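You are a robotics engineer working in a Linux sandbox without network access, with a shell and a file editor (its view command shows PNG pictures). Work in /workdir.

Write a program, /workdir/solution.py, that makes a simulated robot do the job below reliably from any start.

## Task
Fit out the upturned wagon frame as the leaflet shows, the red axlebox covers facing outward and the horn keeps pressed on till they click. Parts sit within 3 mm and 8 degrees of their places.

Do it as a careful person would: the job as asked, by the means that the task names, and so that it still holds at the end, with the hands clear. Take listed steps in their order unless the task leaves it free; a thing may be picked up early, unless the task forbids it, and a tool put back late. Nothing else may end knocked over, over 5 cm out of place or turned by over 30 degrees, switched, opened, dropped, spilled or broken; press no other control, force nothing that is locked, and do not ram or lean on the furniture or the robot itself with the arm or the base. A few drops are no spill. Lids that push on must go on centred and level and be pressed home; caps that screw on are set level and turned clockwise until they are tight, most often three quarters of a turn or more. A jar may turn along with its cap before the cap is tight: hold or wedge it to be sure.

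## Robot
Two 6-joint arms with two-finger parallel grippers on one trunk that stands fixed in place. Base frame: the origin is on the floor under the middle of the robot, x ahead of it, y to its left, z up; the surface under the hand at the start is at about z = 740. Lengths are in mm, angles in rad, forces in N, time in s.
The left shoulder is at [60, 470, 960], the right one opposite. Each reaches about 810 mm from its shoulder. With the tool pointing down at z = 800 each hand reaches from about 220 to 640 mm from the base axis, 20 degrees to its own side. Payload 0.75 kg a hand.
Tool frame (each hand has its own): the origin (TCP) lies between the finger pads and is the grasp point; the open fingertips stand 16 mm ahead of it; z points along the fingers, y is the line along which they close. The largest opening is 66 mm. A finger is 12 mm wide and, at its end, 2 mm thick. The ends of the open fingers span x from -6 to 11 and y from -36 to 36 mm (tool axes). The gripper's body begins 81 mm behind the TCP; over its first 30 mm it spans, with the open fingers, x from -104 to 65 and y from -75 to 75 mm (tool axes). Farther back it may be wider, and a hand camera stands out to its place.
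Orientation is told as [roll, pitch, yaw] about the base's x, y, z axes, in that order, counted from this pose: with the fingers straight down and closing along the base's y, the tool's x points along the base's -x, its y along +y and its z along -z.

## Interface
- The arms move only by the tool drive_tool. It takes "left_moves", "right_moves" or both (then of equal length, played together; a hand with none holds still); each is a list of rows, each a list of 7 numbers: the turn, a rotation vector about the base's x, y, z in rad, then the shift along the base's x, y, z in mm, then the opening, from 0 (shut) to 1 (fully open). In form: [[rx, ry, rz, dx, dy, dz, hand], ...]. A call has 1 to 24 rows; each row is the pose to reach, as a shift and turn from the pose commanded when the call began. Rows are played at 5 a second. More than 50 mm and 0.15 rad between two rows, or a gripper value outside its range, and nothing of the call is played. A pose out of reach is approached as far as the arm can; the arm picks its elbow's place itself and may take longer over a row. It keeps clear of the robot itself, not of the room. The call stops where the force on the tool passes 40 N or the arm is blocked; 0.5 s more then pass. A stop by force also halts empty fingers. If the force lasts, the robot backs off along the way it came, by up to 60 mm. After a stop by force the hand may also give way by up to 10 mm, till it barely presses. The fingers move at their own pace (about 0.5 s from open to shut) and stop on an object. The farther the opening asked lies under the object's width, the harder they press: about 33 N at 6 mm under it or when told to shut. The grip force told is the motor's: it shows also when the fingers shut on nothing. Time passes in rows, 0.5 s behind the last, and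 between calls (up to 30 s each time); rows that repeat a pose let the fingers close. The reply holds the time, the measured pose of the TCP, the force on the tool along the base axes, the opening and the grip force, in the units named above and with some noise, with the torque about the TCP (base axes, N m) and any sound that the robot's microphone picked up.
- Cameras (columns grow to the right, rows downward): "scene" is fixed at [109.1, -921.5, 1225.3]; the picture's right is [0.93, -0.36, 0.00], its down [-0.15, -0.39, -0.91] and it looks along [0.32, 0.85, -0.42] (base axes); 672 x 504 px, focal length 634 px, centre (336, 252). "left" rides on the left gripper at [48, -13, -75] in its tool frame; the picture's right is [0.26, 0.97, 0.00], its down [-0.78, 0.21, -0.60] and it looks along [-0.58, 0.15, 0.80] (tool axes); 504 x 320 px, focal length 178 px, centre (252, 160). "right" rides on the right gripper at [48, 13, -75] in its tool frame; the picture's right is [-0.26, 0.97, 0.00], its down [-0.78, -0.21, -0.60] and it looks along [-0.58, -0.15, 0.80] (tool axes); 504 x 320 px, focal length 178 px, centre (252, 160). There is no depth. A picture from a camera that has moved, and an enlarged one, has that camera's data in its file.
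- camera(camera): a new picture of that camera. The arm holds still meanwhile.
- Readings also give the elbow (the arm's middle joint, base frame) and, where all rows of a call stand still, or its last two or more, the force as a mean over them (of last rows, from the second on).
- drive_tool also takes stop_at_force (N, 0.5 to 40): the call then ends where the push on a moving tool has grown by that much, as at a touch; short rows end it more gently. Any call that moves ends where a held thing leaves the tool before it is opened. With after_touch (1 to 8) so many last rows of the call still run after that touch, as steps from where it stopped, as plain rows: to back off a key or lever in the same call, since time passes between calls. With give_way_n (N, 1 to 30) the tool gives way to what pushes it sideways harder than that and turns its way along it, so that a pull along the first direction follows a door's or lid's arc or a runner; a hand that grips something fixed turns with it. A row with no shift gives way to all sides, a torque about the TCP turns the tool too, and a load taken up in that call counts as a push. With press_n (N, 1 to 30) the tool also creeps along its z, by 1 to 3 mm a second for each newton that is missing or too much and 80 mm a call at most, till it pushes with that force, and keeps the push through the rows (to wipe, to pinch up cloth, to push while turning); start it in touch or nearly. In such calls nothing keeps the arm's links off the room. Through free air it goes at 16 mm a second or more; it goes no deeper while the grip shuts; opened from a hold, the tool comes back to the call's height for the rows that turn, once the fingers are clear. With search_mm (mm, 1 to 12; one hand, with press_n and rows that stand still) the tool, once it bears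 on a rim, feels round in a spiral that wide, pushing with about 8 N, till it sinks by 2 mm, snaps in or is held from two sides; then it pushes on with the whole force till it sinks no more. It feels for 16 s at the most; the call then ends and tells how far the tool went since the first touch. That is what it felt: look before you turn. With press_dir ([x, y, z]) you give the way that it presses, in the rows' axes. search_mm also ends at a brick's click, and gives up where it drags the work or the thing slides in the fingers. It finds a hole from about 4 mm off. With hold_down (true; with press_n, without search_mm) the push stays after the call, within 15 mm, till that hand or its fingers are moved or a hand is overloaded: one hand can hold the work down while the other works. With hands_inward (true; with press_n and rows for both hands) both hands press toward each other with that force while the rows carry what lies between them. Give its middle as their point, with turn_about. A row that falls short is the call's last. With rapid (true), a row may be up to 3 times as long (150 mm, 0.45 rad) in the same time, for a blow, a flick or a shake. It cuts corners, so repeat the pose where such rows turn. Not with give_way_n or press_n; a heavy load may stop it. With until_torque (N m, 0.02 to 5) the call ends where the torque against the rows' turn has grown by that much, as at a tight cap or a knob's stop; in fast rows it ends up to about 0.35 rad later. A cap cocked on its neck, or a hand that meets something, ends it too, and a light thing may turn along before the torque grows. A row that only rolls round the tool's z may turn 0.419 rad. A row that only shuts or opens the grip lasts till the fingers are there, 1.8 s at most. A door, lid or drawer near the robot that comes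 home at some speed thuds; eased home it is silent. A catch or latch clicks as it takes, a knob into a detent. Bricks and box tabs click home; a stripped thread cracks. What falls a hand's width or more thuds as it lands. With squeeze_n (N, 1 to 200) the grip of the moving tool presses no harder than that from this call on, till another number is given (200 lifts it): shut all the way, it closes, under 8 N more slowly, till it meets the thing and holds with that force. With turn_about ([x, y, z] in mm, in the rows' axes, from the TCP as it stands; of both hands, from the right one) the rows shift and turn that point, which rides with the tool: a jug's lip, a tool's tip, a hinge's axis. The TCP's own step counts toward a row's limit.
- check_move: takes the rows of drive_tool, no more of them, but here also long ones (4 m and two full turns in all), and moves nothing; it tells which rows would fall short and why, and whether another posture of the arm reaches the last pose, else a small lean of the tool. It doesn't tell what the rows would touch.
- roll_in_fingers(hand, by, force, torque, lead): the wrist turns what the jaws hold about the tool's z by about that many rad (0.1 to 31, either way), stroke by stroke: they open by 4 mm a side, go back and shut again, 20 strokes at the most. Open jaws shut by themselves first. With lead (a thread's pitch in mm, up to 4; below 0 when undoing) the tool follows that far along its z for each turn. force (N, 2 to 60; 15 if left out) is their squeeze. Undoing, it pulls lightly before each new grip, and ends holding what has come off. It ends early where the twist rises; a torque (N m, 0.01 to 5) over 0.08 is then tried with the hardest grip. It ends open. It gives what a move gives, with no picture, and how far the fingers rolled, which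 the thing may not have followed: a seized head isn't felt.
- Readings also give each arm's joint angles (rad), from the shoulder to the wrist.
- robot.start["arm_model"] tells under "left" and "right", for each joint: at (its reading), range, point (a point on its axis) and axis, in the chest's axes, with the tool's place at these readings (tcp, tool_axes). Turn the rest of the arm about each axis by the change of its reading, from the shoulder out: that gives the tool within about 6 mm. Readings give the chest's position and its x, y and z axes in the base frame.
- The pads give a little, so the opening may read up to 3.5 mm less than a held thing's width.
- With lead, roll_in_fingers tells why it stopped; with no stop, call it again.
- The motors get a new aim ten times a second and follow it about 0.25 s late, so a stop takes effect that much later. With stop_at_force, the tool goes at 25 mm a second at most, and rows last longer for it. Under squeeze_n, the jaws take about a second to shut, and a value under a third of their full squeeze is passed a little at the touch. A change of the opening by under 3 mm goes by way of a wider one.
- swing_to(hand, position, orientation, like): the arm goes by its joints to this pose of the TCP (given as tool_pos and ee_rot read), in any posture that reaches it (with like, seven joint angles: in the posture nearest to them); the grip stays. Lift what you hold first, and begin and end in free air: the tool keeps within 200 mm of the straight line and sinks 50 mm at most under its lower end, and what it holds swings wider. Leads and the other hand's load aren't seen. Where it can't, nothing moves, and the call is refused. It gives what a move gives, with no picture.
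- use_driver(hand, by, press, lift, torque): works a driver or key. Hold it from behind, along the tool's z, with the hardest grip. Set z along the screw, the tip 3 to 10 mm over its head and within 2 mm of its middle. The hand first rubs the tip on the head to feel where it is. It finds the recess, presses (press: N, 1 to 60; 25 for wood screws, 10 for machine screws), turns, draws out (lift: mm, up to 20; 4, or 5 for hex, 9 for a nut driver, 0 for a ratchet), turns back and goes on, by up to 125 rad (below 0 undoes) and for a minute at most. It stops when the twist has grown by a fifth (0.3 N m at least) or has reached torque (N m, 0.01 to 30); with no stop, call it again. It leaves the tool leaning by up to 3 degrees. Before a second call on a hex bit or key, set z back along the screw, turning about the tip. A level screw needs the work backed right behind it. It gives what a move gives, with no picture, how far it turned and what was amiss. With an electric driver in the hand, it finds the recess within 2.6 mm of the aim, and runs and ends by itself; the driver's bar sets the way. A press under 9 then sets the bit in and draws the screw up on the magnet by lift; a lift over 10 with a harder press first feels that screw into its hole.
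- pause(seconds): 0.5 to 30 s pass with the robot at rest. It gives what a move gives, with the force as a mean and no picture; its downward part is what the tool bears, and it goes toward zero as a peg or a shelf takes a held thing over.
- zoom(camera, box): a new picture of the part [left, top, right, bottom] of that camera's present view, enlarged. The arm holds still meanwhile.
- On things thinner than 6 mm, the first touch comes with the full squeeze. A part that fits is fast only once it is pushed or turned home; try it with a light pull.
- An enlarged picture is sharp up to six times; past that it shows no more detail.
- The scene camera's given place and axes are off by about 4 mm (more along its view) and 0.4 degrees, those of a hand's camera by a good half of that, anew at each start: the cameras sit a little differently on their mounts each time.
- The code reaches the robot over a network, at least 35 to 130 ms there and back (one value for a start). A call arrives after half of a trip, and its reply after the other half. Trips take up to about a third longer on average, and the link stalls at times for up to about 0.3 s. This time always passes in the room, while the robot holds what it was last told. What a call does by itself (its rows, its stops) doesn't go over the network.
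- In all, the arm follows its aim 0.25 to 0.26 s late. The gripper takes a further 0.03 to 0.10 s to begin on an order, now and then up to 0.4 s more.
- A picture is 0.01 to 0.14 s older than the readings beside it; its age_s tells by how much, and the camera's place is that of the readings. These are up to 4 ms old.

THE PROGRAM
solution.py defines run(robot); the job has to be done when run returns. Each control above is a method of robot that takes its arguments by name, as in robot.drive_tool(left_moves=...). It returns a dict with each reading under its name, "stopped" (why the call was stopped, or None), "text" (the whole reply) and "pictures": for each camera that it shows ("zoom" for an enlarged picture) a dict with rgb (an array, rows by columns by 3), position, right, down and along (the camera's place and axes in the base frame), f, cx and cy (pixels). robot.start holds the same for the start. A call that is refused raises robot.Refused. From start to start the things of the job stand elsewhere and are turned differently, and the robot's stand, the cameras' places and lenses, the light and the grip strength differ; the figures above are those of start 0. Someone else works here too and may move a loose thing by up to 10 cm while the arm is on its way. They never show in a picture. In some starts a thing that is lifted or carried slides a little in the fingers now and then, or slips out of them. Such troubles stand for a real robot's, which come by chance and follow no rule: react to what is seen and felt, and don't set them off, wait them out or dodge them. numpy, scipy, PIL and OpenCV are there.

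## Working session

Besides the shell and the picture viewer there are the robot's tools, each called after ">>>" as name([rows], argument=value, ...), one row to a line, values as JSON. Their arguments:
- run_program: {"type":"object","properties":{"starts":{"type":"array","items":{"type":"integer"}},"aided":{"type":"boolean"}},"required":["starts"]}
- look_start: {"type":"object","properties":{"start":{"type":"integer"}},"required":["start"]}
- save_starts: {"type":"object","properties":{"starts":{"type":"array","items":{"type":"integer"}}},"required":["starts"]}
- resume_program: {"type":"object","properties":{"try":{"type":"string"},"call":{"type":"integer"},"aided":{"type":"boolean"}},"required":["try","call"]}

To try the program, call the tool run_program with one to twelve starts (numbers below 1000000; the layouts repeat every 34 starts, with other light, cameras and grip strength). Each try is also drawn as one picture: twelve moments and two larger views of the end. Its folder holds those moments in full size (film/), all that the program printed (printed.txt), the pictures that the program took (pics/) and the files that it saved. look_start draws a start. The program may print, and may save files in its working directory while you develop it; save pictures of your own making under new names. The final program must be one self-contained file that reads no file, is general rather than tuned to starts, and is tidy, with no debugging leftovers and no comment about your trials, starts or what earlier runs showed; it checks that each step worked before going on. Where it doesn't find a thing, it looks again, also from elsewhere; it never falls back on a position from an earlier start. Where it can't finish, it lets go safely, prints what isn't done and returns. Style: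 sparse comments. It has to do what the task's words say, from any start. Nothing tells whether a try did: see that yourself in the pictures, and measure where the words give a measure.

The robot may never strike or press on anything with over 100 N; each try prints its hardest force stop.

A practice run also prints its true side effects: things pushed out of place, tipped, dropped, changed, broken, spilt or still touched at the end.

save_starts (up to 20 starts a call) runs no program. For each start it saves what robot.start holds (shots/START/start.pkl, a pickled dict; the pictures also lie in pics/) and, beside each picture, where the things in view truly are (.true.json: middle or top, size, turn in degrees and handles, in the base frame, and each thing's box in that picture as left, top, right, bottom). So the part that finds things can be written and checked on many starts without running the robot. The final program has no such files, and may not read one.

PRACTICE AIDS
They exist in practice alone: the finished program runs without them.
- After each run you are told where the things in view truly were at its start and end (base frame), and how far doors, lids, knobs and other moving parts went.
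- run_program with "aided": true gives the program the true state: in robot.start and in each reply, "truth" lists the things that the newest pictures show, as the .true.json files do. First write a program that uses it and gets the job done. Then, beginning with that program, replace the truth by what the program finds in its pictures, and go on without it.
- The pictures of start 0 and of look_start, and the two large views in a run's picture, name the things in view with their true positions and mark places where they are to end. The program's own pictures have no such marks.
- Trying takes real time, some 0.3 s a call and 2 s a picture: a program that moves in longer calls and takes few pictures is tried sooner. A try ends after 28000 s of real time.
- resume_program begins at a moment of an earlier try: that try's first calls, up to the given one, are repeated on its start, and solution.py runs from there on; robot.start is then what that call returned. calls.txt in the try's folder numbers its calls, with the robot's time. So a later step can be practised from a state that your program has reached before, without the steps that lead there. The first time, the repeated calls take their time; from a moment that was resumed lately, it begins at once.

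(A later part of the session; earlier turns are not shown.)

```bash
cd /workdir && cat src/c_vision.py src/d_arm.py
```

```text
# ---------------------------------------------------------------- fitting shapes to pictures

def chroma(rgb):
    c = np.log(rgb + 4)
    return c[..., 0] - c[..., 1], c[..., 2] - c[..., 1]


def white_balance(rgb):
    """Gains that give the bench and the boards their usual hues."""
    rgb = cv2.GaussianBlur(np.asarray(rgb, np.float32), (0, 0), 1.0)
    a, b = chroma(rgb)
    bench = (a < 0) & (b < -0.07) & (rgb[..., 1] > 50)
    if bench.sum() < 2000:
        return np.ones(3)
    return np.exp([-0.19 - np.median(a[bench]), 0, -0.19 - np.median(b[bench])])


PAINTS = {
    "green": lambda a, b, v: (a < -0.07) & (b < -0.08) & (b > 1.4 * a - 0.15) & (v > 32),
    "wood": lambda a, b, v: (a > 0.07) & (b < -0.08) & (a - b < 0.7) & (abs(b + 1.15 * a) < 0.13) & (v > 45),
    "red": lambda a, b, v: (a > 0.42) & (a + 1.15 * b > 0.3),
    "bronze": lambda a, b, v: (a > 0) & (b < 0.1 * a - 0.42) & (a + 1.15 * b < 0.3) & (v > 14),
    "blue": lambda a, b, v: (b > 0.12) & (b - a > 0.33) & (v > 18),
    "grey": lambda a, b, v: (abs(a) < 0.13) & (b > -0.06) & (b < 0.27) & (v > 35),
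    "white": lambda a, b, v: (abs(a) < 0.12) & (abs(b) < 0.1) & (v > 140),
    "black": lambda a, b, v: (abs(a) < 0.2) & (b > -0.09) & (b - a < 0.3) & (v < 115) | (v < 30) & (abs(b - a) < 0.4),
}


class View:
    def __init__(self, picture, T=None, fingers=(), gains=1.0):
        self.rgb = np.asarray(picture["rgb"] * gains, np.float32)
        self.f = picture["f"]
        self.centre = np.array([picture["cx"], picture["cy"]]) - 0.5
        self.size = np.array(self.rgb.shape[1::-1])
        self.T = camera_pose(picture) if T is None else T
        self.fingers = fingers
        self.masks, self.gaps = {}, {}

    def seen_from(self, T):
        other = copy.copy(self)
        other.T, other.fingers = T, ()
        return other

    @cached_property
    def smooth(self):
        return cv2.GaussianBlur(self.rgb, (0, 0), 0.7)

    @cached_property
    def hues(self):
        rgb = cv2.GaussianBlur(self.rgb, (0, 0), 1.0)
        return *chroma(rgb), rgb[..., 1]

    @cached_property
    def free(self):
        return ~self.covered(self.fingers, 1.5)

    def covered(self, things, grow=0.0, step=4):
        """The pixels behind which these things lie."""
        pixels = np.stack(np.meshgrid(*(np.arange(step / 2, n + step / 2, step) for n in self.size)), -1)
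        far = self.eye + 2000 * self.rays(pixels.reshape(-1, 2))
        mask = np.zeros(len(far), bool)
        for shape, T in things:
            mask |= shape.hides(at(inv(T), self.eye), at(inv(T), far), grow)
        return np.kron(mask.reshape(pixels.shape[:2]), np.ones((step, step), bool))[:self.size[1], :self.size[0]]

    def mask(self, paints):
        if paints not in self.masks:
            self.masks[paints] = np.any([PAINTS[paint](*self.hues) for paint in paints.split()], 0) & self.free
        return self.masks[paints]

    def gap(self, paints):
        """Each pixel's distance from these paints."""
        if paints not in self.gaps:
            self.gaps[paints] = cv2.distanceTransform(np.uint8(~self.mask(paints)), cv2.DIST_L2, 3)
        return self.gaps[paints]

    @property
    def eye(self):
        return self.T[:3, 3]

    def project(self, points):
        c = (points - self.eye) @ self.T[:3, :3]
        return self.centre + self.f * c[..., :2] / np.maximum(c[..., 2:], 1e-3)

    def rays(self, pixels):
        xy = (np.asarray(pixels, float) - self.centre) / self.f
        return xy @ self.T[:3, :2].T + self.T[:3, 2]

    def on_level(self, pixels, z):
        rays = self.rays(pixels)
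        return self.eye + rays * ((z - self.eye[2]) / np.minimum(rays[..., 2:], -1e-3))

    def shows(self, pixels, margin=0):
        return ((pixels >= margin) & (pixels <= self.size - 1 - margin)).all(-1)


def camera_pose(picture):
    u, _, vt = np.linalg.svd(np.array([picture[k] for k in ("right", "down", "along")]).T)
    return pose(picture["position"], u @ vt)


def sample(image, pixels):
    pixels = np.asarray(pixels, np.float32)
    return cv2.remap(image, pixels[..., 0], pixels[..., 1], cv2.INTER_LINEAR, borderMode=cv2.BORDER_REPLICATE)


def visible_edges(shape, T, view, blockers=(), gap=3.0):
    """Edge points (in the shape's axes) that the view shows, and their normals in the picture."""
    eye = at(inv(T), view.eye)
    i, P = shape.outline(eye)
    u = view.project(at(T, P))
    run = view.project(at(T, P + shape.along[i] * shape.length[i, None])) - u
    keep = np.flatnonzero(view.shows(u, 3) & (shape.rank[i] * gap < norm(run, axis=1)))
    for other, place, grow in [(*finger, 0.8) for finger in view.fingers] + list(blockers):
        back = inv(place)
        keep = keep[~other.hides(at(back, view.eye), at(back @ T, P[keep]), grow)]
    keep = keep[~shape.hides(eye, P[keep])]
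    return P[keep], unit(run[keep]) @ [[0, 1], [-1, 0]]


def find_edges(view, u, normal, reach):
    """The strongest steps of colour across each point: offsets in pixels and weights."""
    s = np.arange(-np.ceil(reach) - 2, np.ceil(reach) + 2.1, 0.5 if reach < 6 else 1.0)
    line = u[:, None] + normal[:, None] * s[:, None]
    side = (normal @ [[0, 1], [-1, 0]])[:, None] * 1.3
    profile = (sample(view.smooth, line - side) + sample(view.smooth, line) + sample(view.smooth, line + side)) / 3
    ds = s[1] - s[0]
    g = norm(profile[:, 2:] - profile[:, :-2], axis=2) / (2 * ds)
    a, b, c = g[:, :-2], g[:, 1:-1], g[:, 2:]
    offset = s[2:-2] + ds * np.clip((a - c) / np.minimum(2 * (a - 2 * b + c), -1e-6), -0.5, 0.5)
    level = 2.0 + 0.04 * profile[:, 2:-2].mean(2)
    weight = np.where((b > a) & (b >= c), b ** 2 / (b ** 2 + (2 * level) ** 2) * (b > 0.6 * level), 0)
    best = np.argsort(-weight, axis=1)[:, :4]
    return np.take_along_axis(offset, best, 1), np.take_along_axis(weight, best, 1)


def belief(mm, degrees, axes=np.eye(3)):
    """Information matrix of a pose that is known this well along the given axes."""
    A = np.kron(np.eye(2), axes)
    return A @ np.diag(np.r_[np.ones(3) * mm, np.ones(3) * degrees * DEG] ** -2.0) @ A.T


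class Fit:
    def __init__(self, T, score=0.0, count=0, info=np.zeros((6, 6))):
        self.T, self.score, self.count, self.info = T, score, count, info


def slopes(view, points, normal):
    """How many pixels the points go along the normals for a millimetre along each axis."""
    c = (points - view.eye) @ view.T[:3, :3]
    depth = -(normal * c[..., :2]).sum(-1, keepdims=True) / c[..., 2:]
    return np.concatenate([normal + 0 * depth, depth], -1) * (view.f / c[..., 2:]) @ view.T[:3, :3].T


def fit(shape, T, views, blockers=(), prior=belief(30, 20), reaches=(8, 4, 2), anchor=None, gap=3.0, slack=0.001):
    """Moves the shape till its edges lie on those of the pictures. The score is the share that does.
    Each picture may be shifted by about slack degrees."""
    anchor = T if anchor is None else anchor
    shifts = np.zeros((len(views), 2))
    stiffness = np.repeat([(slack * DEG * view.f) ** -2 for view in views], 2)
    for reach in reaches:
        found = []
        for k, view in enumerate(views):
            P, normal = visible_edges(shape, T, view, blockers, gap)
            if len(P) > 3:
                u = view.project(at(T, P)) + shifts[k]
                found.append((k, P, normal, u, *find_edges(view, u, normal, reach)))
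        if not found:
            return Fit(T)
        for sigma in np.geomspace(0.6 * reach, max(0.25 * reach, 0.6), 5):
            info, matched = np.diag(np.r_[np.zeros(6), stiffness]), []
            pull = np.r_[prior @ step_to(T, anchor), -stiffness * shifts.ravel()]
            for k, P, normal, u, offset, weight in found:
                W = at(T, P)
                miss = offset - ((views[k].project(W) + shifts[k] - u) * normal).sum(1)[:, None]
                w = weight * np.exp(-0.5 * (miss / sigma) ** 2)
                matched.append((np.minimum(3 * weight, 1) * np.exp(-0.5 * miss ** 2)).max(1))
                w /= w.sum(1, keepdims=True) + 0.15
                d = slopes(views[k], W, normal)
                J = np.c_[d, np.cross(W - T[:3, 3], d), np.kron(np.eye(len(views))[k], normal)]
                info += J.T * w.sum(1) @ J / (2 * sigma) ** 2
                pull += J.T @ (w * miss).sum(1) / (2 * sigma) ** 2
            step = np.linalg.solve(info + np.pad(prior, (0, shifts.size)), pull)
            T, shifts = moved(T, step[:6]), shifts + step[6:].reshape(-1, 2)
    matched = np.concatenate(matched)
    return Fit(T, matched.mean(), len(matched), info[:6, :6])


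AROUND = circle(1, 0, 32)[:, :2]


def extent(view, mask, hidden=None):
    """How far the mask reaches in each direction, and where that is its true end."""
    y, x = np.nonzero(mask)
    if len(x) < 30:
        return np.zeros(len(AROUND)), np.zeros(len(AROUND))
    reach = np.c_[x, y] @ AROUND.T
    shown = np.pad((view.free if hidden is None else ~hidden)[1:-1, 1:-1], 1)
    shown = cv2.erode(np.uint8(shown), np.ones((7, 7)))
    last = reach.argmax(0)
    return reach.max(0) + 0.3, np.float64(shown[y[last], x[last]])


def fit_outline(shape, poses, views, extents, prior, rounds=8):
    """Fits many poses at once to the extents of the shape's masks. Gives them and their mean misses in mm."""
    anchors, poses = poses, poses.copy()
    for scale in np.geomspace(5, 0.3, rounds):
        info = np.tile(prior, (len(poses), 1, 1))
        back = Rotation.from_matrix(anchors[:, :3, :3] @ poses[:, :3, :3].transpose(0, 2, 1)).as_rotvec()
        pull = np.c_[(anchors - poses)[:, :3, 3], back] @ prior
        arms = shape.hull @ poses[:, :3, :3].transpose(0, 2, 1)
        cost, count = 3.0, 1.0
        for view, (reach, valid) in zip(views, extents):
            reached = view.project(arms + poses[:, None, :3, 3]) @ AROUND.T
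            arm = np.take_along_axis(arms, reached.argmax(1)[..., None], 1)
            d = slopes(view, arm + poses[:, None, :3, 3], AROUND)
            miss = (reach - reached.max(1)) / norm(d, axis=2)
            J = np.concatenate([unit(d), np.cross(arm, unit(d))], 2)
            weighted = J.transpose(0, 2, 1) * (valid / (scale ** 2 + miss ** 2))[:, None]
            info, pull = info + weighted @ J, pull + (weighted @ miss[..., None])[..., 0]
            cost, count = cost + np.minimum(abs(miss), 3) @ valid, count + valid.sum()
        step = np.linalg.solve(info, pull[..., None])[..., 0]
        poses[:, :3, :3] = turns(step[:, 3:])[:, :3, :3] @ poses[:, :3, :3]
        poses[:, :3, 3] += step[:, :3]
    return poses, cost / count


def turns(vectors):
    """Poses for many rotation vectors at once."""
    poses = np.tile(np.eye(4), (len(vectors), 1, 1))
    poses[:, :3, :3] = Rotation.from_rotvec(vectors).as_matrix()
    return poses


def scatter(poses, mm, degrees):
    out = turns(RANDOM.normal(size=(len(poses), 3)) * degrees * DEG) @ poses
    out[:, :3, 3] = poses[:, :3, 3] + RANDOM.normal(size=(len(poses), 3)) * mm
    return out


def strewn(count, middle, extent, yaws=(-np.pi, np.pi)):
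    poses = turns(RANDOM.uniform(*yaws, (count, 1)) * Z)
    poses[:, :3, 3] = middle + RANDOM.uniform(-1, 1, (count, 3)) * extent
    return poses


def search(cost, poses, mm, degrees, rounds=12, size=400):
    """Breeds the poses of least cost. Gives the best one and its cost."""
    for k in range(rounds):
        best = poses[np.argsort(cost(poses))[:max(size // (5 + 4 * k), 4)]]
        shrink = 0.78 ** k * RANDOM.uniform(0.3, 1.3, (size, 1))
        poses = np.concatenate([best, scatter(best[np.arange(size) % len(best)], shrink * mm, shrink * degrees)])
    costs = cost(poses)
    return poses[costs.argmin()], costs.min()


def paint_cost(views, marks, mm):
    """How far, on average and as a share of mm, points that should show certain paints are from them."""
    def cost(poses):
        total = np.zeros(len(poses))
        for paints, points in marks.items():
            W = np.einsum("hij,nj->hni", poses[:, :3, :3], points) + poses[:, None, :3, 3]
            miss, seen = np.full(W.shape[:2], 0.004), np.full(W.shape[:2], 0.01)
            for view in views:
                u = view.project(W)
                shown = view.shows(u) & (sample(np.float32(view.free), u) > 0.5)
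                gap = sample(view.gap(paints), u) * ((W - view.eye) @ view.T[:3, 2]) / view.f
                miss += shown * np.sqrt(np.clip(gap / mm, 0, 1))
                seen += shown
            total += (miss / seen).mean(1) / len(marks)
        return total
    return cost
# ---------------------------------------------------------------- arms

DOWN = np.diag([-1.0, 1.0, -1.0])
OPEN = 66.0
TRUNK = 215.0


class Trouble(Exception):
    """A step did not work out; the scene has to be looked at anew."""


def about_z(a):
    c, s = np.cos(a), np.sin(a)
    return np.array([[c, -s, 0], [s, c, 0], [0, 0, 1]])


def about_y(a):
    c, s = np.cos(a), np.sin(a)
    return np.array([[c, 0, s], [0, 1, 0], [-s, 0, c]])


class Arm:
    """One arm. Poses are true ones: the readings corrected by the joints' offsets."""

    LOW = np.array([-2.9, -1.7, 0.0, -2.9, 0.3, -2.9])
    HIGH = np.array([2.9, 1.17, 3.0, 2.9, 2.1, 2.9])

    def __init__(self, robot, name):
        self.robot, self.name = robot, name
        self.side = 1 if name == "left" else -1
        model = robot.start["arm_model"][name]
        joints = np.array([model["point"][i] for i in (1, 3, 5)] + [model["tcp"]])
        self.shoulder = joints[0] + np.round(robot.start["chest position"])
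        self.upper, self.fore, self.hand = norm(np.diff(joints, axis=0), axis=1)
        self.crank = model["at"][3] - angle(joints[1] - joints[0], joints[2] - joints[1])
        self.offsets = np.zeros(6)
        self.opening = OPEN
        self.gains = np.ones(3)
        self.load = None
        self.note(robot.start)
        self.aim = self.q.copy()
        self.synced = False
        self.lens = robot.start["pictures"][name]
        self.mount = self.told_mount = inv(self.T) @ camera_pose(self.lens)

    def forward(self, q):
        R = about_z(q[0])
        p = self.shoulder + R @ about_y(q[1] + self.crank)[:, 2] * self.upper
        R = R @ about_y(q[1] + q[2])
        p = p + R[:, 2] * self.fore
        R = R @ about_z(q[3]) @ about_y(q[4]) @ about_z(q[5])
        return pose(p + R[:, 2] * self.hand, R)

    def wrist(self, T):
        return T[:3, 3] - T[:3, 2] * self.hand - self.shoulder

    def joints(self, T):
        w = self.wrist(T)
        bend = np.arccos(np.clip((w @ w - self.upper ** 2 - self.fore ** 2) / (2 * self.upper * self.fore), -1, 1))
        lift = (np.arctan2(norm(w[:2]), w[2])
                - np.arctan2(self.fore * np.sin(bend), self.upper + self.fore * np.cos(bend)))
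        M = (about_z(heading(w)) @ about_y(lift + bend)).T @ T[:3, :3]
        return np.array([heading(w), lift - self.crank, bend + self.crank,
                         heading(M[:, 2]), np.arccos(np.clip(M[2, 2], -1, 1)), np.arctan2(M[2, 1], -M[2, 0])])

    def reaches(self, T, spare=0.0):
        wrist = self.wrist(T)
        if norm(wrist) > self.upper + self.fore - 10 - spare or wrist[0] + self.shoulder[0] < TRUNK:
            return False
        q = self.joints(T) - self.offsets
        margin = spare * np.array([0, 0.003, 0, 0.01, 0.005, 0.01])
        return bool(((q > self.LOW + margin) & (q < self.HIGH - margin)).all())

    def drawn_in(self, T):
        """The pose, shifted toward the shoulder if it lies too far out."""
        w = self.wrist(T)
        limit = np.sqrt(max((self.upper + self.fore - 20) ** 2 - w[2] ** 2, 1))
        return shifted(T, -unit(w * [1, 1, 0]) * max(norm(w[:2]) - limit, 0))

    @property
    def T(self):
        return self.forward(self.q + self.offsets)

    def note(self, reply):
        R = Rotation.from_euler("xyz", reply[self.name + "_ee_rot"]).as_matrix() @ DOWN
        self.q = self.joints(pose(reply[self.name + "_tool_pos"], R))
        self.width = reply[self.name + "_gripper_width"]
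        self.force = np.array(reply[self.name + "_ft_force"])
        self.reply = reply

    def lead(self, q, way):
        """What to add to the joints' aims for the arm's weight and for friction along the way they turn."""
        elbow = self.upper * np.sin(q[1] + self.crank)
        wrist = self.fore * np.sin(q[1] + q[2])
        tool = self.hand * (about_y(q[1] + q[2]) @ about_z(q[3]) @ about_y(q[4]))[0, 2]
        sag = 1e-5 * np.array([0, 4.3 * elbow + 3.9 * wrist + 1.3 * tool, 2.6 * wrist + tool, 0, 0, 0])
        friction = 0.53 * np.abs(sag) + [0.002, 0.005, 0.005, 0.003, 0.003, 0.002]
        return way * friction - sag

    def play(self, aims, **options):
        """Sends the joints through these aims."""
        if not self.synced:
            self.sync()
        queue = []
        for p, q in zip([self.aim] + aims, aims):
            step = step_to(self.forward(p), self.forward(q))
            queue += list(np.linspace(p, q, 2 + int(max(norm(step[:3]) / 42, norm(step[3:]) / 0.13)))[1:])
        while queue:
            batch, queue = queue[:24], queue[24:]
            steps = [step_to(self.forward(self.aim), self.forward(q)) for q in batch]
            rows = [[*s[3:].tolist(), *s[:3].tolist(), float(self.opening / OPEN)] for s in steps]
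            self.note(self.robot.drive_tool(**{self.name + "_moves": rows}, **options))
            self.aim = batch[-1]
            if self.reply["stopped"] or any("out of reach" in key for key in self.reply):
                self.synced = False
                raise Trouble(f"{self.name} arm: {self.reply['stopped'] or 'out of reach'}")

    def sync(self):
        """Makes the commanded pose a known one, as it is not after a stop."""
        self.aim = self.q + self.lead(self.q, 0)
        T = self.forward(self.aim)
        turn = Rotation.from_matrix(T[:3, :3] @ DOWN).as_euler("xyz")
        self.note(self.robot.swing_to(hand=self.name, position=T[:3, 3].tolist(), orientation=turn.tolist()))
        self.synced = True

    def path(self, start, goal, mm=20.0, degrees=5.0):
        """Joint angles along a straight line; the last joint turns the way its limits allow."""
        first, last = self.joints(start)[5], self.joints(goal)[5]
        a, b = start[:3, 2], goal[:3, 2]
        step = np.r_[goal[:3, 3] - start[:3, 3], unit(np.cross(a, b)) * angle(a, b)]
        roll = last - first - wrap(heading(self.wrist(goal)) - heading(self.wrist(start)))
        n = int(max(norm(step[:3]) / mm, np.hypot(angle(a, b), roll) / (degrees * DEG))) + 1
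        return [np.r_[self.joints(moved(start, step * t))[:5], first + (last - first) * t] - self.offsets
                for t in np.arange(1, n + 1) / n]

    def follow(self, path, **options):
        self.play([q + self.lead(q, np.clip((q - p) / 0.001, -1, 1)) for p, q in zip([self.q] + path, path)], **options)

    def line(self, goal, mm=20.0, degrees=5.0, **options):
        self.follow(self.path(self.T, goal, mm, degrees), **options)

    def nudge(self, shift, mm=4.0):
        """Shifts the commanded pose. Any turn of it would scatter the tool by a millimetre."""
        start, n = self.forward(self.aim), int(norm(shift) / mm) + 1
        self.play([self.joints(shifted(start, shift * (i + 1) / n)) for i in range(n)])

    def come_down(self, goal, height=14.0):
        """Descends on the goal from one side, so that no joint turns back against its friction."""
        wrist = self.wrist(goal)
        axes, side = about_z(heading(wrist))[:, :2], np.array([np.sign(wrist[2] + 15), 1])
        gate = self.joints(shifted(goal, axes @ (side * [2.6, 1.6]) + height * Z))
        run_up = gate + np.array([0.008, -0.016, -0.016 * side[0], 0, 0.016 + 0.012 * side[0], 0])
        self.follow(self.path(self.T, self.forward(run_up)) + list(np.linspace(run_up, gate, 5)[1:] - self.offsets))
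        steps = int(height / 4) + 1
        for left in range(steps, 0, -1):
            miss = (goal - self.T)[:3, 3]
            across = side * np.clip(0.6 * side * (miss @ axes) + 0.25, -1.2, 0)
            self.nudge(axes @ across + min(miss[2] / left, 0) * Z)
        return norm((goal - self.T)[:2, 3])

    def jaws(self, opening, rows=2, **options):
        self.opening = min(opening, OPEN)
        if not self.synced:
            self.sync()
        self.play([self.aim] * rows, **options)

    def camera(self, T=None):
        """The hand camera's geometry with the tool at T."""
        return View(self.lens, (self.T if T is None else T) @ self.mount)

    def look(self, pixel=None, zoom=1.0):
        """A picture, enlarged about the pixel if one is given."""
        if pixel is None:
            picture = self.robot.camera(camera=self.name)["pictures"][self.name]
        else:
            size = np.array(self.lens["rgb"].shape[1::-1])
            half = size / zoom / 2
            middle = np.clip(pixel, half, size - half)
            corners = np.round(np.r_[middle - half, middle + half]).astype(int)
            picture = self.robot.zoom(camera=self.name, box=corners.tolist())["pictures"]["zoom"]
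        self.q = self.joints(camera_pose(picture) @ inv(self.told_mount))
        return self.view(picture, self.q)

    def view(self, picture, q):
        T = self.forward(q + self.offsets)
        view = View(picture, T @ self.mount, fingers_at(T, self.width), self.gains)
        view.source, view.q = picture, q
        return view

    def look_at(self, point, span):
        """A picture that shows about span mm around the point."""
        camera = self.camera()
        depth = (point - camera.eye) @ camera.T[:3, 2]
        zoom = camera.size[1] / camera.f * depth ** 2 / norm(point - camera.eye) / span
        return self.look(camera.project(point), np.clip(zoom, 1, 6))
```

```bash
cd /workdir && cat src/e_calibration.py src/f_finding.py src/g_bench.py
```

```text
# ---------------------------------------------------------------- calibration

TABLE = 740.0


def on_table(x, y, yaw):
    return pose((x, y, TABLE), about_z(yaw))


def fit_mount(arm, views):
    """Finds where the camera sits on the hand from the outline of the open fingers."""
    tips = Shape([(at(T, shape.solids[0].corners), "black") for shape, T in fingers_at(np.eye(4), OPEN)])
    tips.round[:] = True
    tips.rank[tips.P[:, 2] < -24] = np.inf
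    views = [view.seen_from(arm.told_mount) for view in views]
    prior, home = belief(3, 0.1), np.eye(4)
    starts = [pose(arm.told_mount[:3, :2] @ shift) for shift in itertools.product((-5, 0, 5), repeat=2)]
    best = max((fit(tips, start, views, prior=prior, reaches=(14, 9, 5, 3, 2), anchor=home, gap=5) for start in starts),
               key=lambda f: f.score)
    arm.mount = arm.finger_mount = inv(best.T) @ arm.told_mount
    return best


def fit_offsets(sightings, targets):
    """Sets the joints' offsets so that the sightings (arm, view, target's name, fit) agree on things flat on the table.
    Corrects the targets' poses too, and tells how far off each sighting remains."""
    arms, names = list(dict.fromkeys(s[0] for s in sightings)), list(dict.fromkeys(s[2] for s in sightings))
    floor = np.diag(np.r_[[0.2] * 3, [0.07 * DEG] * 3] ** 2)
    scales = [np.linalg.inv(np.linalg.cholesky(np.linalg.inv(s[3].info + belief(50, 50)) + floor)) for s in sightings]

    def unpack(x):
        for arm, own in zip(arms, x[:8 * len(arms)].reshape(-1, 8)):
            arm.offsets = own[:6].copy()
            arm.mount = pose(12 * Z, rot([*own[6:], 0])) @ pose(-12 * Z) @ arm.finger_mount
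        targets.update({name: on_table(*place) for name, place in zip(names, x[8 * len(arms):].reshape(-1, 3))})

    def misses(x):
        unpack(x)
        out = [scale @ step_to(found.T, view.T @ inv(arm.forward(view.q + arm.offsets) @ arm.mount) @ targets[name])
               for (arm, view, name, found), scale in zip(sightings, scales)]
        return np.r_[np.ravel(out), x[:8 * len(arms)] / np.tile([1, 1, 1, 3, 3, 3, 0.2, 0.2], len(arms)) / DEG]

    start = np.r_[np.ravel([[*arm.offsets, 0, 0] for arm in arms]),
                  np.ravel([[*targets[name][:2, 3], heading(targets[name][:, 0])] for name in names])]
    result = least_squares(misses, start, x_scale="jac", loss="soft_l1", f_scale=2, ftol=1e-4)
    return norm(misses(result.x)[:6 * len(sightings)].reshape(-1, 6), axis=1)
# ---------------------------------------------------------------- finding things

def lattice(x, y, z):
    return box(np.atleast_1d(x), np.atleast_1d(y), np.atleast_1d(z))


def mirrored(*groups):
    return np.vstack([group * [s, t, 1] for group in groups for s, t in SIGNS])


FRAME_MARKS = {
    "red": mirrored(lattice((115, 123), (12, 45, 75), 34)),
    "wood": mirrored(lattice((40, 70, 98), (12, 38), 6), lattice(12, 36, 6)),
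    "grey": mirrored(lattice((15, 50, 105), (62, 70), 22), lattice(27, (15, 40), 15)),
    "green": mirrored(lattice((30, 110), 112, 0), lattice(155, (20, 75), 0)),
}
BOARD_MARKS = {
    "wood": mirrored(lattice((30, 90, 145), 105, 10), lattice(145, (20, 60), 10)),
    "green": mirrored(lattice((30, 90, 145), 118, 5), lattice(158, (20, 60, 105), 5)),
}
LEAFLET_MARKS = {
    "white": np.vstack([lattice(0, np.linspace(-205, 205, 9), (8, 297)),
                        lattice(0, (-205, 205), (60, 120, 180, 240))]) @ rot(29 * DEG * Y).T,
    "green black": np.vstack([lattice(0, np.linspace(-205, 205, 9), (-8, 313)),
                              lattice(0, (-221, 221), (20, 90, 160, 230))]) @ rot(29 * DEG * Y).T,
}
WHEELSET_MARKS = {
    "grey white": lattice(np.linspace(-30, 30, 7), (-3, 3), 0),
    "grey white red black": np.vstack([circle(26, z, 10)[:, [2, 0, 1]] for z in (-46, 46)]),
    "red": np.vstack([circle(14, z, 6)[:, [2, 0, 1]] for z in (-46, 46)]),
    "green wood": mirrored(lattice(4, (15, 25), 0), lattice(46, 42, 0)),
}


def spot_frame(views, poses, loose=0.0):
    """The frame, by its paints and then by its edges. Loose is for a camera whose pose is not yet known well."""
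    T, cost = search(paint_cost(views, FRAME_MARKS, 25), poses, (14, 14, 10 * loose), (3 * loose, 3 * loose, 8))
    prior = belief((20, 20, 0.5 + 20 * loose), (0.15 + 6 * loose, 0.15 + 6 * loose, 10))
    starts = [T, *scatter(np.array([T] * 3), 3 * np.array([1, 1, loose]), 2 * np.array([loose, loose, 1]))]
    return max((fit(FRAME, start, views, prior=prior, reaches=(8, 5, 3, 2)) for start in starts), key=lambda f: f.score)


def spot_board(views, side):
    poses = strewn(1500, (500, 360 * side, TABLE), (140, 180, 0), (-0.7, 0.7))
    T, cost = search(paint_cost(views, BOARD_MARKS, 40), poses, (12, 12, 0), (0, 0, 5), size=150)
    return T if cost < 0.25 else None


def spot_leaflet(views):
    poses = strewn(1500, (700, 0, TABLE), (130, 300, 0), (-0.7, 0.7))
    T, cost = search(paint_cost(views, LEAFLET_MARKS, 60), poses, (15, 15, 0), (0, 0, 5), size=150)
    return T if cost < 0.3 else None


def spot_wheelsets(views, height):
    """Wheelsets that stand on their wheels; height tells the ground's level."""
    cost, found = paint_cost(views, WHEELSET_MARKS, 30), []

    def apart(poses):
        poses[:, 2, 3] = height(poses[:, :3, 3]) + 31
        return cost(poses) + sum(norm(poses[:, :3, 3] - T[:3, 3], axis=1) < 45 for T in found)

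    for _ in range(2):
        T, miss = search(apart, strewn(6000, (520, 100, 0), (270, 480, 0)), (12, 12, 0), (0, 0, 15), size=300)
        if miss < 0.17:
            found.append(T @ pose(R=rot(90 * DEG * Y)))
    return found


FAMILIES = (("spring",), ("axlebox",), ("keep", "cylinder", "buffer"))


def families(view, wooden, ignored, grow=3.0):
    """The pixels that look like each family of parts, and last those that could show one."""
    a, b, _ = view.hues
    wood, redness = view.mask("wood"), a + 0.85 * b
    usual = np.median(redness[wood]) if wood.mean() > 0.15 else 0.03
    shiny = (redness > usual + 0.045) & (a > 0.2) & (b < -0.12) | wood & ~view.covered(wooden, 4.0)
    masks = np.dstack([view.mask("blue"), view.mask("bronze") | shiny, view.mask("black grey white"), view.free])
    return masks & (view.free & ~view.covered(ignored, grow))[..., None]


def blob(view, mask, point, radius):
    """The part of the mask that hangs together near the point."""
    middle = view.project(point)
    scale = norm(view.project(point + view.T[:3, 0]) - middle)
    y, x = np.indices(mask.shape)
    away = np.hypot(x - middle[0], y - middle[1]) / scale
    mask = cv2.morphologyEx(np.uint8(mask), cv2.MORPH_OPEN, np.ones((3, 3))) > 0
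    joined = cv2.dilate(np.uint8(mask), np.ones((int(2.5 * scale) + 1,) * 2))
    _, labels = cv2.connectedComponents(joined)
    weights = np.bincount(labels[mask], np.exp(-(away[mask] / radius) ** 2), 1)
    return mask & (labels == weights.argmax()) & (weights.max() > 4 * scale ** 2)


def likeness(kind, T):
    """Numbers that are equal for poses in which a part looks the same."""
    x, y, z = T[:3, :3].T
    either = {"spring": z, "wheelset": z, "keep": x}.get(kind, 0 * z)
    return np.r_[np.outer(either, either).ravel(), z * (kind not in ("spring", "wheelset")), y * (kind == "axlebox")]


def distinct(kind, poses, apart):
    marks, kept = np.array([likeness(kind, T) for T in poses]), []
    for i in range(len(poses)):
        if (norm(marks[kept] - marks[i], axis=1) > apart).all():
            kept.append(i)
    return kept


CUBE = Rotation.create_group("O").as_matrix()
RESTING = {kind: poses[distinct(kind, poses, 0.1)] for kind in SHAPES
           for poses in [np.array([pose(R=about_z(a * DEG) @ R) for R in CUBE for a in (0, 22, 45, 68)])]}


def cover_agrees(T, views):
    """From -1 to 1: whether the red in the pictures is where this pose of an axlebox has its cover."""
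    cover, hits, total = SHAPES["axlebox"].solids[2], 0, 30
    for view in views:
        y, x = np.nonzero(view.mask("red")[::2, ::2])
        eye, rays = at(inv(T), view.eye), view.rays(2 * np.c_[x, y]) @ T[:3, :3]
        near = rays[norm(np.cross(unit(rays), eye), axis=1) < 17]
        hits += 2 * np.isfinite(cover.entry(eye, near, 0.7)).sum() - len(near)
        total += len(near)
    return hits / total


def locate(kinds, views, point, wooden, others):
    """The kind and pose of the part that the views show near the point, and a score."""
    family = next(i for i, members in enumerate(FAMILIES) if kinds[0] in members)
    extents = []
    for view in views:
        masks = families(view, wooden, others, 1.0)
        mask = masks[..., family] | masks[..., 3] & view.mask("red") & (family == 1)
        extents.append(extent(view, blob(view, mask, point, 12), ~masks[..., 3]))
    if min(valid.mean() for _, valid in extents) < 0.3:
        return None, Fit(pose(point))
    options = []
    for kind in kinds:
        poses = RESTING[kind].copy()
        poses[:, :3, 3] = point
        poses, misses = fit_outline(SHAPES[kind], poses, views, extents, belief(15, 12))
        order = np.argsort(misses)
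        options += [(misses[i], kind, poses[i]) for i in order[distinct(kind, poses[order], 0.25)]]
    if family == 1:
        options = [(miss + 0.5 - 0.5 * cover_agrees(T, views), kind, T) for miss, kind, T in options]
    options.sort(key=lambda option: option[0])
    if family == 0:
        return "spring", Fit(options[0][2], 1 - options[0][0])
    results = []
    for miss, kind, T in options[:8]:
        if miss < options[0][0] + 0.6:
            found = fit(SHAPES[kind], T, views, [(*other, 0.5) for other in others], reaches=(10, 6, 4, 2), slack=0.2, gap=4)
            found.score += 0.15 * (cover_agrees(found.T, views) - 1) if family == 1 else 0
            results.append((kind, found))
    locate.results = results
    return max(results, key=lambda result: result[1].score)


def part_map(views, cells, wooden, ignored):
    """For a grid of points, how strongly the views show each family of parts there."""
    votes = np.zeros((*cells.shape[:2], 4), np.float32)
    for view in views:
        u = view.project(cells)
        steep = (view.eye - cells)[..., 2] > 0.55 * norm(view.eye - cells, axis=2)
        votes += sample(np.float32(families(view, wooden, ignored)), u) * (view.shows(u) & steep)[..., None]
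    return votes[..., :3] / (votes[..., 3:] + 0.3) * np.float32([2.2, 1.3, 1])


def table_outline(views):
    """The sides of the table top, as lines."""
    cells = np.stack(np.meshgrid(np.arange(150, 950, 4.0), np.arange(-800, 800, 4.0), [TABLE]), -1)[:, :, 0]
    votes = np.zeros(cells.shape[:2])
    for view in views:
        u = view.project(cells)
        votes += sample(np.float32(2.0 * view.mask("green") - view.free), u) * view.shows(u)
    blobs, _ = ndimage.label(ndimage.binary_opening(votes > 0, iterations=1))
    sizes = np.bincount(blobs.ravel())
    return ConvexHull(cells[(blobs > 0) & (sizes[blobs] > 300)][:, :2]).equations
# ---------------------------------------------------------------- what is known of the bench

class Part:
    def __init__(self, kind, T):
        self.kind, self.T, self.shape = kind, T, SHAPES[kind]
        self.failures = 0

    @property
    def middle(self):
        return self.T[:3, 3]


class Bench:
    def __init__(self):
        self.frame = self.leaflet = self.outline = None
        self.boards = {}
        self.parts = []
        self.fitted = set()

    def wagon(self, frame=None):
        frame = self.frame if frame is None else frame
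        if frame is None:
            return []
        return [(FRAME, frame)] + [(SHAPES[kind], frame @ PLACES[kind][i]) for kind, i in self.fitted]

    def wooden(self):
        return [(BOARD, T) for T in self.boards.values()]

    def fixtures(self):
        pegs = [(PEGS, self.boards["right"])] if "right" in self.boards else []
        return self.wooden() + pegs + ([] if self.leaflet is None else [(LEAFLET, self.leaflet)])

    def things(self, without=None):
        return self.wagon() + self.fixtures() + [(part.shape, part.T) for part in self.parts if part is not without]

    def off_boards(self, points):
        """The distance from the nearest board, below 0 on one."""
        gaps = [(abs(at(inv(T), points)[..., :2]) - BOARD.high[:2]).max(-1) for T in self.boards.values()]
        return np.min(gaps + [np.full(points.shape[:-1], 500.0)], 0)

    def height(self, points):
        return TABLE + BOARD.high[2] * (self.off_boards(points) < 0)

    def inside(self, points):
        """The distance from the table's edge."""
        return -(points[..., :2] @ self.outline[:, :2].T + self.outline[:, 2]).max(-1)


def clearance(points, things, reach=20.0):
    least = reach
    low, high = points.min(0) - reach, points.max(0) + reach
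    for shape, T in things:
        corners = at(T, shape.hull)
        first, last = corners.min(0), corners.max(0)
        if (first < high).all() and (last > low).all():
            near = points[((points > first - reach) & (points < last + reach)).all(1)]
            if len(near):
                least = min(least, shape.distance(at(inv(T), near), max(least, 0.1)).min())
    return least
```

```bash
cd /workdir && cat src/h_worker.py exp/log.py exp/e10.py tools/dev.py tools/loc1.py
```

```text
# ---------------------------------------------------------------- moving about and looking

class Scout:
    """Moves the arms through free air and keeps the picture of the bench up to date."""

    def __init__(self, robot):
        self.robot = robot
        self.arms = [Arm(robot, "left"), Arm(robot, "right")]
        self.bench = Bench()

    def room(self, arm, T, things, width=None):
        points = hand_skin(arm.width if width is None else width)
        if arm.load:
            points = np.vstack([points, at(arm.load.T, SKINS[arm.load.kind])])
        points = at(T, points)
        return min(clearance(points, things), points[:, 2].min() - TABLE)

    def route(self, arm, goal):
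        """The lowest way to the goal that stays clear of everything."""
        start, things = arm.T, self.bench.things()
        ends = [(T[:3, 3], self.room(arm, T, things) - 1.5) for T in (start, goal)]

        def clear(q):
            T = arm.forward(q + arm.offsets)
            return self.room(arm, T, things) >= min(16, *(room + 0.15 * norm(T[:3, 3] - p) for p, room in ends))

        for height in (0, 70, 100, 130, 170, 220, 280):
            back = max(height - 170, 0) * X
            stops = [start] + [arm.drawn_in(shifted(T, (TABLE + height - T[2, 3]) * Z - back))
                               for T in (start, goal) if T[2, 3] < TABLE + height] + [goal]
            legs = [arm.path(a, b, 32, 7) for a, b in zip(stops, stops[1:])]
            if all(clear(q) for leg in legs for q in leg):
                return [q for leg in legs for q in leg + leg[-1:]][:-1]
        raise Trouble(f"no clear way for the {arm.name} arm")

    def park(self, arm):
        home = pose((290, 540 * arm.side, 1000), DOWN)
        if norm(arm.T[:3, 3] - home[:3, 3]) > 50:
            arm.follow(self.route(arm, home))

    def go(self, arm, goal):
        for other in self.arms:
            if other is not arm:
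                self.park(other)
        arm.follow(self.route(arm, goal))

    def facing(self, arm, point, distance, turn=0.0, lean=0.0, sway=0.0):
        """A pose from which the camera sees the point beside the fingertips."""
        R = about_z(heading(point - arm.shoulder)) @ rot([sway * DEG, -lean * DEG, 0]) @ about_z(turn * DEG) @ DOWN
        return pose(point - R @ (arm.mount[:3, 3] + distance * unit(np.array([-0.25, 0.06 * arm.side, 1]))), R)

    def face(self, arm, point, distance, turn=0.0, lean=0.0):
        for more, tilt in sorted(itertools.product((0, 50, 100), range(-20, 65, 4)),
                                 key=lambda option: option[0] + abs(option[1] - lean)):
            T = self.facing(arm, point, distance + more, turn, tilt)
            if arm.reaches(T, 15) and self.room(arm, T, self.bench.things()) > 18:
                return self.go(arm, T)
        raise Trouble(f"the {arm.name} camera can't get there")

    def viewpoint(self, arm, point, distance, earlier=(), without=None):
        """A pose near the present one with a free sight of the point, well apart from earlier views."""
        options, things = [], self.bench.things(without)
        for more, turn, lean, sway in itertools.product((0, 50), (0, 50, -50, 100, -100), (-12, 0, 15, 30, 45),
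                                                        (0, 20, -20, 35, -35)):
            T = self.facing(arm, point, distance + more, turn, lean, sway)
            if arm.reaches(T, 10):
                sight = at(T, arm.mount[:3, 3]) - point
                alike = sum(max(0, 42 * DEG - angle(sight, view.eye - point)) for view in earlier)
                options.append((6 * alike + 2 * angle(sight, Z) ** 2 + 0.4 * norm(arm.joints(T) - arm.q) + more / 50, T))
        for _, T in sorted(options, key=lambda option: option[0]):
            eye, marks = at(T, arm.mount[:3, 3]), point + circle(10, 6, 6)
            if self.room(arm, T, things) > 15 and not any(
                    shape.hides(at(inv(place), eye), at(inv(place), marks)).mean() > 0.4 for shape, place in things):
                return T
        return None

    def sight_frame(self, arm):
        """Looks for the frame before the arm is calibrated."""
        for x, y, turn in ((490, 0, 40), (480, 140, 20), (480, -140, 60), (400, 0, 0), (580, 0, 40)):
            self.face(arm, np.array([x, y, TABLE]), 400, turn * arm.side, 20)
            picture = arm.look().source
            arm.gains = white_balance(picture["rgb"])
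            view = arm.view(picture, arm.q)
            found = spot_frame([view], strewn(8000, (520, 0, TABLE), (230, 320, 10)), 1.0)
            if found.score > 0.6 and found.count > 350:
                return view, found
        raise Trouble("the wagon frame is not to be seen")

    def calibrate(self):
        """Finds the cameras' mounts and the joints' offsets from views of the frame."""
        sightings, targets = [], {}
        for arm in self.arms:
            first, found = self.sight_frame(arm)
            views, fingers = [first], []
            for distance, turn, lean in ((260, 0, 25), (230, -70, 0), (300, 0, 0), (230, 75, 0), (300, 130, 0)):
                self.face(arm, found.T[:3, 3] + 30 * Z, distance, turn * arm.side, lean)
                views.append(arm.look())
                if abs(turn) < 100:
                    fingers.append(arm.look(first.centre - [0, 10], 2.5))
            if fit_mount(arm, fingers).score < 0.75:
                raise Trouble(f"the {arm.name} fingers are not to be seen")
            if found.T[:3, 0] @ targets.setdefault("frame", found.T)[:3, 0] < 0:
                found.T = found.T @ pose(R=about_z(np.pi))
            for k, old in enumerate(views):
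                view = arm.view(old.source, old.q)
                guesses = scatter(np.array([targets["frame"] if k else found.T] * 300), 5, 1)
                sightings.append((arm, view, "frame", spot_frame([view], guesses, 0.5)))
                misses = fit_offsets(sightings, targets)
        if (misses > 15).sum() > 1 or max(abs(arm.offsets[0]) for arm in self.arms) > 4.5 * DEG:
            raise Trouble("the views of the frame don't agree")
        self.bench.frame = targets["frame"]
        return [sighting[:2] for sighting in sightings]

    def recalibrate(self, shots):
        """Refines the calibration with the boards, which lie at other reaches than the frame."""
        targets = {"frame": self.bench.frame, **self.bench.boards}
        for _ in range(2):
            sightings = []
            for arm, old in shots:
                view = arm.view(old.source, old.q)
                for name, shape in (("frame", FRAME), (arm.name, BOARD)):
                    if norm(view.eye - targets[name][:3, 3]) < 480:
                        found = fit(shape, targets[name], [view], prior=belief(3, 0.5), reaches=(4, 2))
                        if found.score > 0.6 and found.count > 60:
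                            sightings.append((arm, view, name, found))
            fit_offsets(sightings, targets)
        self.bench.frame, self.bench.boards = targets.pop("frame"), targets

    def sweep(self, arm, vary=0.0):
        """Pictures of this arm's half of the table: whole ones and enlarged ones."""
        whole, enlarged = [], []
        for x, y, lean in ((350, 120, 0), (455, 150, 0), (540, 180, 6), (600, 220, 20),
                           (600, 420, 20), (550, 420, 3), (455, 420, 0), (350, 400, 0)):
            dx, dy, turn = RANDOM.uniform(-1, 1, 3) * vary * (45, 60, 0.5)
            self.go(arm, arm.drawn_in(pose((x + dx, (y + dy) * arm.side, 1015), rot([0, -lean * DEG, turn]) @ DOWN)))
            whole.append(arm.look())
            enlarged += [arm.look((u, 0), 2) for u in (0, whole[0].size[0])]
        return [(arm, view) for view in whole], [(arm, view) for view in enlarged]

    def map_fixtures(self, whole):
        bench, views = self.bench, [view for _, view in whole]
        for arm in {arm for arm, _ in whole}:
            board = spot_board([view for by, view in whole if by is arm], arm.side)
            if board is not None:
                bench.boards[arm.name] = board
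        if bench.leaflet is None:
            bench.leaflet, bench.outline = spot_leaflet(views), table_outline(views)
        if bench.leaflet is None or len(bench.boards) < 2:
            raise Trouble("the boards or the leaflet are not to be seen")

    def clues(self, views):
        """A grid over the table, and where on it the views show parts."""
        bench = self.bench
        cells = np.stack(np.meshgrid(np.arange(220, 860, 3.0), np.arange(-700, 700, 3.0), [0.0]), -1)[:, :, 0]
        cells[..., 2] = bench.height(cells) + 8
        votes = part_map(views, cells, bench.wooden(), bench.wagon() + [(LEAFLET, bench.leaflet)])
        return cells, cv2.GaussianBlur(votes * (bench.inside(cells) > 5)[..., None], (0, 0), 1.7)
import pickle, time, traceback
np.set_printoptions(precision=2,suppress=True,linewidth=170)
LOG=[]
class Logged:
    def __init__(s,robot):
        s.r=robot; s.start=robot.start; s.Refused=robot.Refused; s.n=0; s.last=dict(robot.start); s.truth=robot.start.get('truth')
        LOG.append(dict(n=0,name='start',args={},rep={k:v for k,v in robot.start.items() if k!='pictures'}))
    def __getattr__(s,name):
        def call(**a):
            t=time.time(); s.n+=1
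            r=getattr(s.r,name)(**a)
            if 'left_tool_pos' in r or 'right_tool_pos' in r: s.last={**s.last,**r}
            if r.get('truth'): s.truth=r['truth']
            LOG.append(dict(n=s.n,name=name,args=a,dt=time.time()-t,rep={k:v for k,v in r.items() if k!='pictures'},last={k:v for k,v in s.last.items() if k not in('pictures','arm_model','truth','text')},pics={c:{k:v for k,v in p.items() if k!='rgb'} for c,p in r.get('pictures',{}).items()}))
            return r
        return call
def run(robot):
    try: main(Logged(robot))
    finally: pickle.dump(LOG,open('log.pkl','wb'))
_look=Arm.look
def look(self,*a,**k):
    v=_look(self,*a,**k)
    LOG[-1].update(arm=self.name,q=v.q,cam=v.T,tool=self.T,width=self.width,gains=self.gains,tag=TAG[0],stack=[f.name for f in traceback.extract_stack()[-5:-1]])
    return v
Arm.look=look
TAG=[None]
def main(r):
    J=Scout(r); B=J.bench; shots=J.calibrate()
    w1,e1=J.sweep(J.arms[1]); w2,e2=J.sweep(J.arms[0]); J.map_fixtures(w1+w2); J.recalibrate(shots+w1+w2)
    cells,M=J.clues([a.view(v.source,v.q) for a,v in e1+e2])
    print('t',r.last['time_s'],time.process_time())
    ws=spot_wheelsets([a.view(v.source,v.q) for a,v in w2],B.height)
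    cv2.imwrite('map.png',(M.clip(0,1)[::-1,::-1][...,[0,2,1]]*255).astype(np.uint8).transpose(1,0,2))
    S=M.max(2); todo=[(T[:3,3],3) for T in ws]
    for T in ws: S[SHAPES['wheelset'].distance(at(inv(T),cells.reshape(-1,3))).reshape(S.shape)<28]=0
    while S.max()>.3:
        k=np.unravel_index(S.argmax(),S.shape); todo.append((cells[k],M[k].argmax())); print('%.2f'%S.max(),end=' '); S[norm(cells-cells[k],axis=2)<(16,24,30)[M[k].argmax()]]=0
    for i,(p,f) in enumerate(sorted(todo,key=lambda t:-t[0][1])):
        A=J.arms[int(p[1]<170)]; V=[]; TAG[0]=(i,p,f)
        for k in range(2):
            J.go(A,J.viewpoint(A,p,230 if f==3 else 175,V)); V.append(A.look_at(p,(50,65,80,190)[f]))
    pickle.dump(dict(B.__dict__),open('B.pkl','wb'))
import sys,glob,json,pickle,os,time
import numpy as np,cv2
np.set_printoptions(precision=2,suppress=True,linewidth=170)
sys.path.insert(0,'/workdir/tools')
for _f in sorted(glob.glob('/workdir/src/*.py')): exec(compile(open(_f).read(),_f,'exec'))
def loadpic(fn):
    d=json.load(open(fn[:-4]+'.json')); d['rgb']=cv2.imread(fn)[:,:,::-1].copy(); return d
def draw(view,items,blockers=(),sc=2,txt='',gain=1.0):
    im=cv2.resize(np.clip(255*(view.rgb/255)**(1/gain),0,255).astype(np.uint8)[:,:,::-1],None,fx=sc,fy=sc,interpolation=cv2.INTER_CUBIC)
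    for k,(shape,T) in enumerate(items):
        P,n=visible_edges(shape,T,view,blockers,4/sc)
        for u in view.project(at(T,P)):
            x,y=np.round((u+.5)*sc-.5).astype(int); im[y,x]=[(0,255,255),(255,255,0),(255,0,255)][k%3]
    cv2.putText(im,txt,(4,14),0,.5,(255,255,255),1,cv2.LINE_AA)
    return im
def grid(fn,ims,n=2):
    ims=list(ims);h=max(i.shape[0] for i in ims);w=max(i.shape[1] for i in ims)
    M=np.zeros((h*((len(ims)+n-1)//n),w*n,3),np.uint8)
    for k,i in enumerate(ims): M[k//n*h:k//n*h+i.shape[0],k%n*w:k%n*w+i.shape[1]]=i if i.ndim==3 else i[...,None]
    cv2.imwrite(fn if '/' in fn else '/workdir/tmp/'+fn,M)
def runpics(run):
    """log entries that took a picture, with the picture"""
    L=pickle.load(open(f'/workdir/runs/{run}/log.pkl','rb'))
    E=[l for l in L if l['name'] in('camera','zoom')]
    F=[f for f in sorted(glob.glob(f'/workdir/runs/{run}/pics/*.png'),key=lambda f:int(os.path.basename(f).split('_')[0])) if not os.path.basename(f).startswith('000_')]
    assert len(E)==len(F),(len(E),len(F))
    for l,f in zip(E,F):
        l['file']=f; p=list(l['pics'].values())[0]; p['rgb']=cv2.imread(f)[:,:,::-1].copy(); l['pic']=p
    return L,E
def bundle(make,par,free,obs,iters=4,reach=3,verbose=True):
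    """make(par)->(solids,loops); obs: dicts views,T,blockers,prior. Fits shape parameters and poses."""
    par=dict(par)
    for it in range(iters):
        sol,loops=make(par); sh=Shape(sol,loops,par.get('_sp',.5))
        V=np.vstack([np.asarray(s[0],float) for s in sol]+[l[0] for l in loops])
        own=np.concatenate([np.full(len(s[0]),k) for k,s in enumerate(sol)]+[np.full(len(l[0]),-1) for l in loops])
        D=[]
        for k in free:
            s2,l2=make({**par,k:par[k]+1e-3}); D.append((np.vstack([np.asarray(s[0],float) for s in s2]+[l[0] for l in l2])-V)/1e-3)
        D=np.array(D)
        dP=np.zeros((len(sh.P),len(free),3))
        for o in np.unique(sh.owner):
            I=np.flatnonzero(sh.owner==o);K=np.flatnonzero(own==o)
            d=V[K][None]-sh.P[I][:,None]; t=(d*sh.along[I][:,None]).sum(2); on=norm(d-t[...,None]*sh.along[I][:,None],axis=2)<1e-5
            a=np.where(on&(t<0),t,-1e9).argmax(1);b=np.where(on&(t>0),t,1e9).argmin(1);r=np.arange(len(I))
            w=(t[r,b]/(t[r,b]-t[r,a]))[:,None,None]
            dP[I]=w*D[:,K[a]].transpose(1,0,2)+(1-w)*D[:,K[b]].transpose(1,0,2)
        from scipy.spatial import cKDTree
        tree=cKDTree(sh.P)
        H=np.eye(len(free))*.5;g=np.zeros(len(free));sc=[]
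        for o in obs:
            o.setdefault('anchor',o['T']); pr=o.get('prior',belief(30,20))
            F=fit(sh,o['T'],o['views'],o.get('blockers',()),pr,(reach,2),anchor=o['anchor']);T=o['T']=F.T;sc.append(F.score);o['score']=F.score
            A=np.zeros((6+len(free),)*2);B=np.zeros(6+len(free));A[:6,:6]=pr;B[:6]=pr@step_to(T,o['anchor'])
            for v in o['views']:
                P,n=visible_edges(sh,T,v,o.get('blockers',()),2)
                if len(P)<4: continue
                W=at(T,P);u=v.project(W);off,wt=find_edges(v,u,n,reach)
                w=wt*np.exp(-.5*(off/(reach/2.5))**2);w/=w.sum(1,keepdims=True)+.15
                c=(W-v.eye)@v.T[:3,:3];d=np.c_[n,-(n*c[:,:2]).sum(1)/c[:,2]]*(v.f/c[:,2:])@v.T[:3,:3].T
                J=np.c_[d,np.cross(W-T[:3,3],d),np.einsum('nk,nfk->nf',d@T[:3,:3],dP[tree.query(P)[1]])]
                A+=J.T*w.sum(1)@J;B+=J.T@(w*off).sum(1)
            S=np.linalg.solve(A[:6,:6],np.c_[A[:6,6:],B[:6]])
            H+=A[6:,6:]-A[6:,:6]@S[:,:-1];g+=B[6:]-A[6:,:6]@S[:,-1]
        d=np.linalg.solve(H,g)
        for k,x in zip(free,d): par[k]+=x
    if verbose: print('score %.3f'%np.mean(sc),' '.join('%s=%.2f'%(k,par[k]) for k in free))
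    return par,Shape(*make(par),par.get('_sp',.5))
def survey(n,run='017'):
    L,E=runpics(f'{run}_start{n}'); S=pickle.load(open(f'/workdir/runs/{run}_start{n}/S.pkl','rb'))
    for s,e in zip(S,E): s['pic']=e['pic']; s['file']=e['file']; s['truth']=e['rep'].get('truth')
    return L,S
class Fake:
    def __init__(s,L,run):
        s.start=dict(L[0]['rep']); s.start['pictures']={c:loadpic(f'/workdir/runs/{run}/pics/000_{c}.png') for c in('left','right')}
def mkview(A,s):
    T=A.forward(s['q']+A.offsets); v=View(s['pic'],T@A.mount,fingers_at(T,s['width']),getattr(A,'gains',1.)); v.q=s['q']; return v
def things(L):
    out={}
    for l in L:
        tr=l['rep'].get('truth') or []
        for t in (tr['things'] if isinstance(tr,dict) else tr): out[(t['name'],tuple(t['centre']))]=t
    return list(out.values())
PAL=dict(green=(0,140,0),wood=(140,190,220),grey=(140,140,140),white=(255,255,255),black=(60,0,60),red=(0,0,255),bronze=(0,140,255),blue=(255,100,0))
def labels(v):
    im=np.zeros(v.rgb.shape,np.uint8)
    for k,c in PAL.items(): im[v.mask(k)]=c
    im[~v.free]=25
    return im
def calibrated(n):
    C=pickle.load(open('/workdir/tmp/cal3.pkl','rb'))[n]; L,S=survey(n); R=Fake(L,f'017_start{n}'); AA={}
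    for arm in('left','right'):
        A=AA[arm]=Arm(R,arm); A.offsets,A.mount,A.gains=C[arm]
    for s in S: s['v']=mkview(AA[s['arm']],s)
    return L,S,AA,C['frame']
def runviews(run):
    L,E=runpics(run)
    for e in E: e['v']=View(e['pic'],e['cam'],fingers_at(e['tool'],e['width']),e['gains'])
    return L,E
exec(open('/workdir/tools/dev.py').read())
ims=[]
for n in map(int,sys.argv[1:]):
    L,E=runviews(f'018_start{n}'); B=Bench(); B.__dict__.update(pickle.load(open(f'runs/018_start{n}/B.pkl','rb'))); TR=things(L); G={}
    for e in E:
        if e['tag']: G.setdefault(e['tag'][0],[]).append(e)
    done=[]
    for i,es in G.items():
        _,p,f=es[0]['tag']; V=[e['v'] for e in es]
        if f==3 or len(V)<2 or B.inside(p)<15 or p[0]>800 or (p[1]>170 and p[0]>440): continue
        t=time.time(); kind,F=locate(FAMILIES[f],V,p,B.wooden(),B.wagon()+[(LEAFLET,B.leaflet)]); t=time.time()-t
        if kind is None: print(n,i,'none',f,p);continue
        c=at(F.T,(SHAPES[kind].low+SHAPES[kind].high)/2); tr=min(TR,key=lambda t:norm(t['centre']-c))
        sc=sorted([r[1].score for r in locate.results if r[0]!=kind or norm(likeness(kind,r[1].T)-likeness(kind,F.T))>.3])[-1:] if f else []
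        if any(norm(c-d)<1 for d in done): continue
        done.append(c)
        print(n,i,kind[:3],'%.2f'%F.score,np.round(sc,2),'tilt %.0f'%(angle(F.T[:3,2],Z)/DEG),*((tr['tilt'],'dz%.1f'%(c-tr['centre'])[2]) if norm(tr['centre']-c)<20 else ('z%.1f'%c[2],)),'%.1fs'%t,end=' | ')
        if F.score<.62 or (sc and F.score-sc[0]<.08): ims+=[draw(v,[(SHAPES[kind],F.T)],sc=1,txt=f'{n} {i}',gain=1.4)[:,92:412] for v in V]
    print()
if ims:grid('a.png',ims,6)
```

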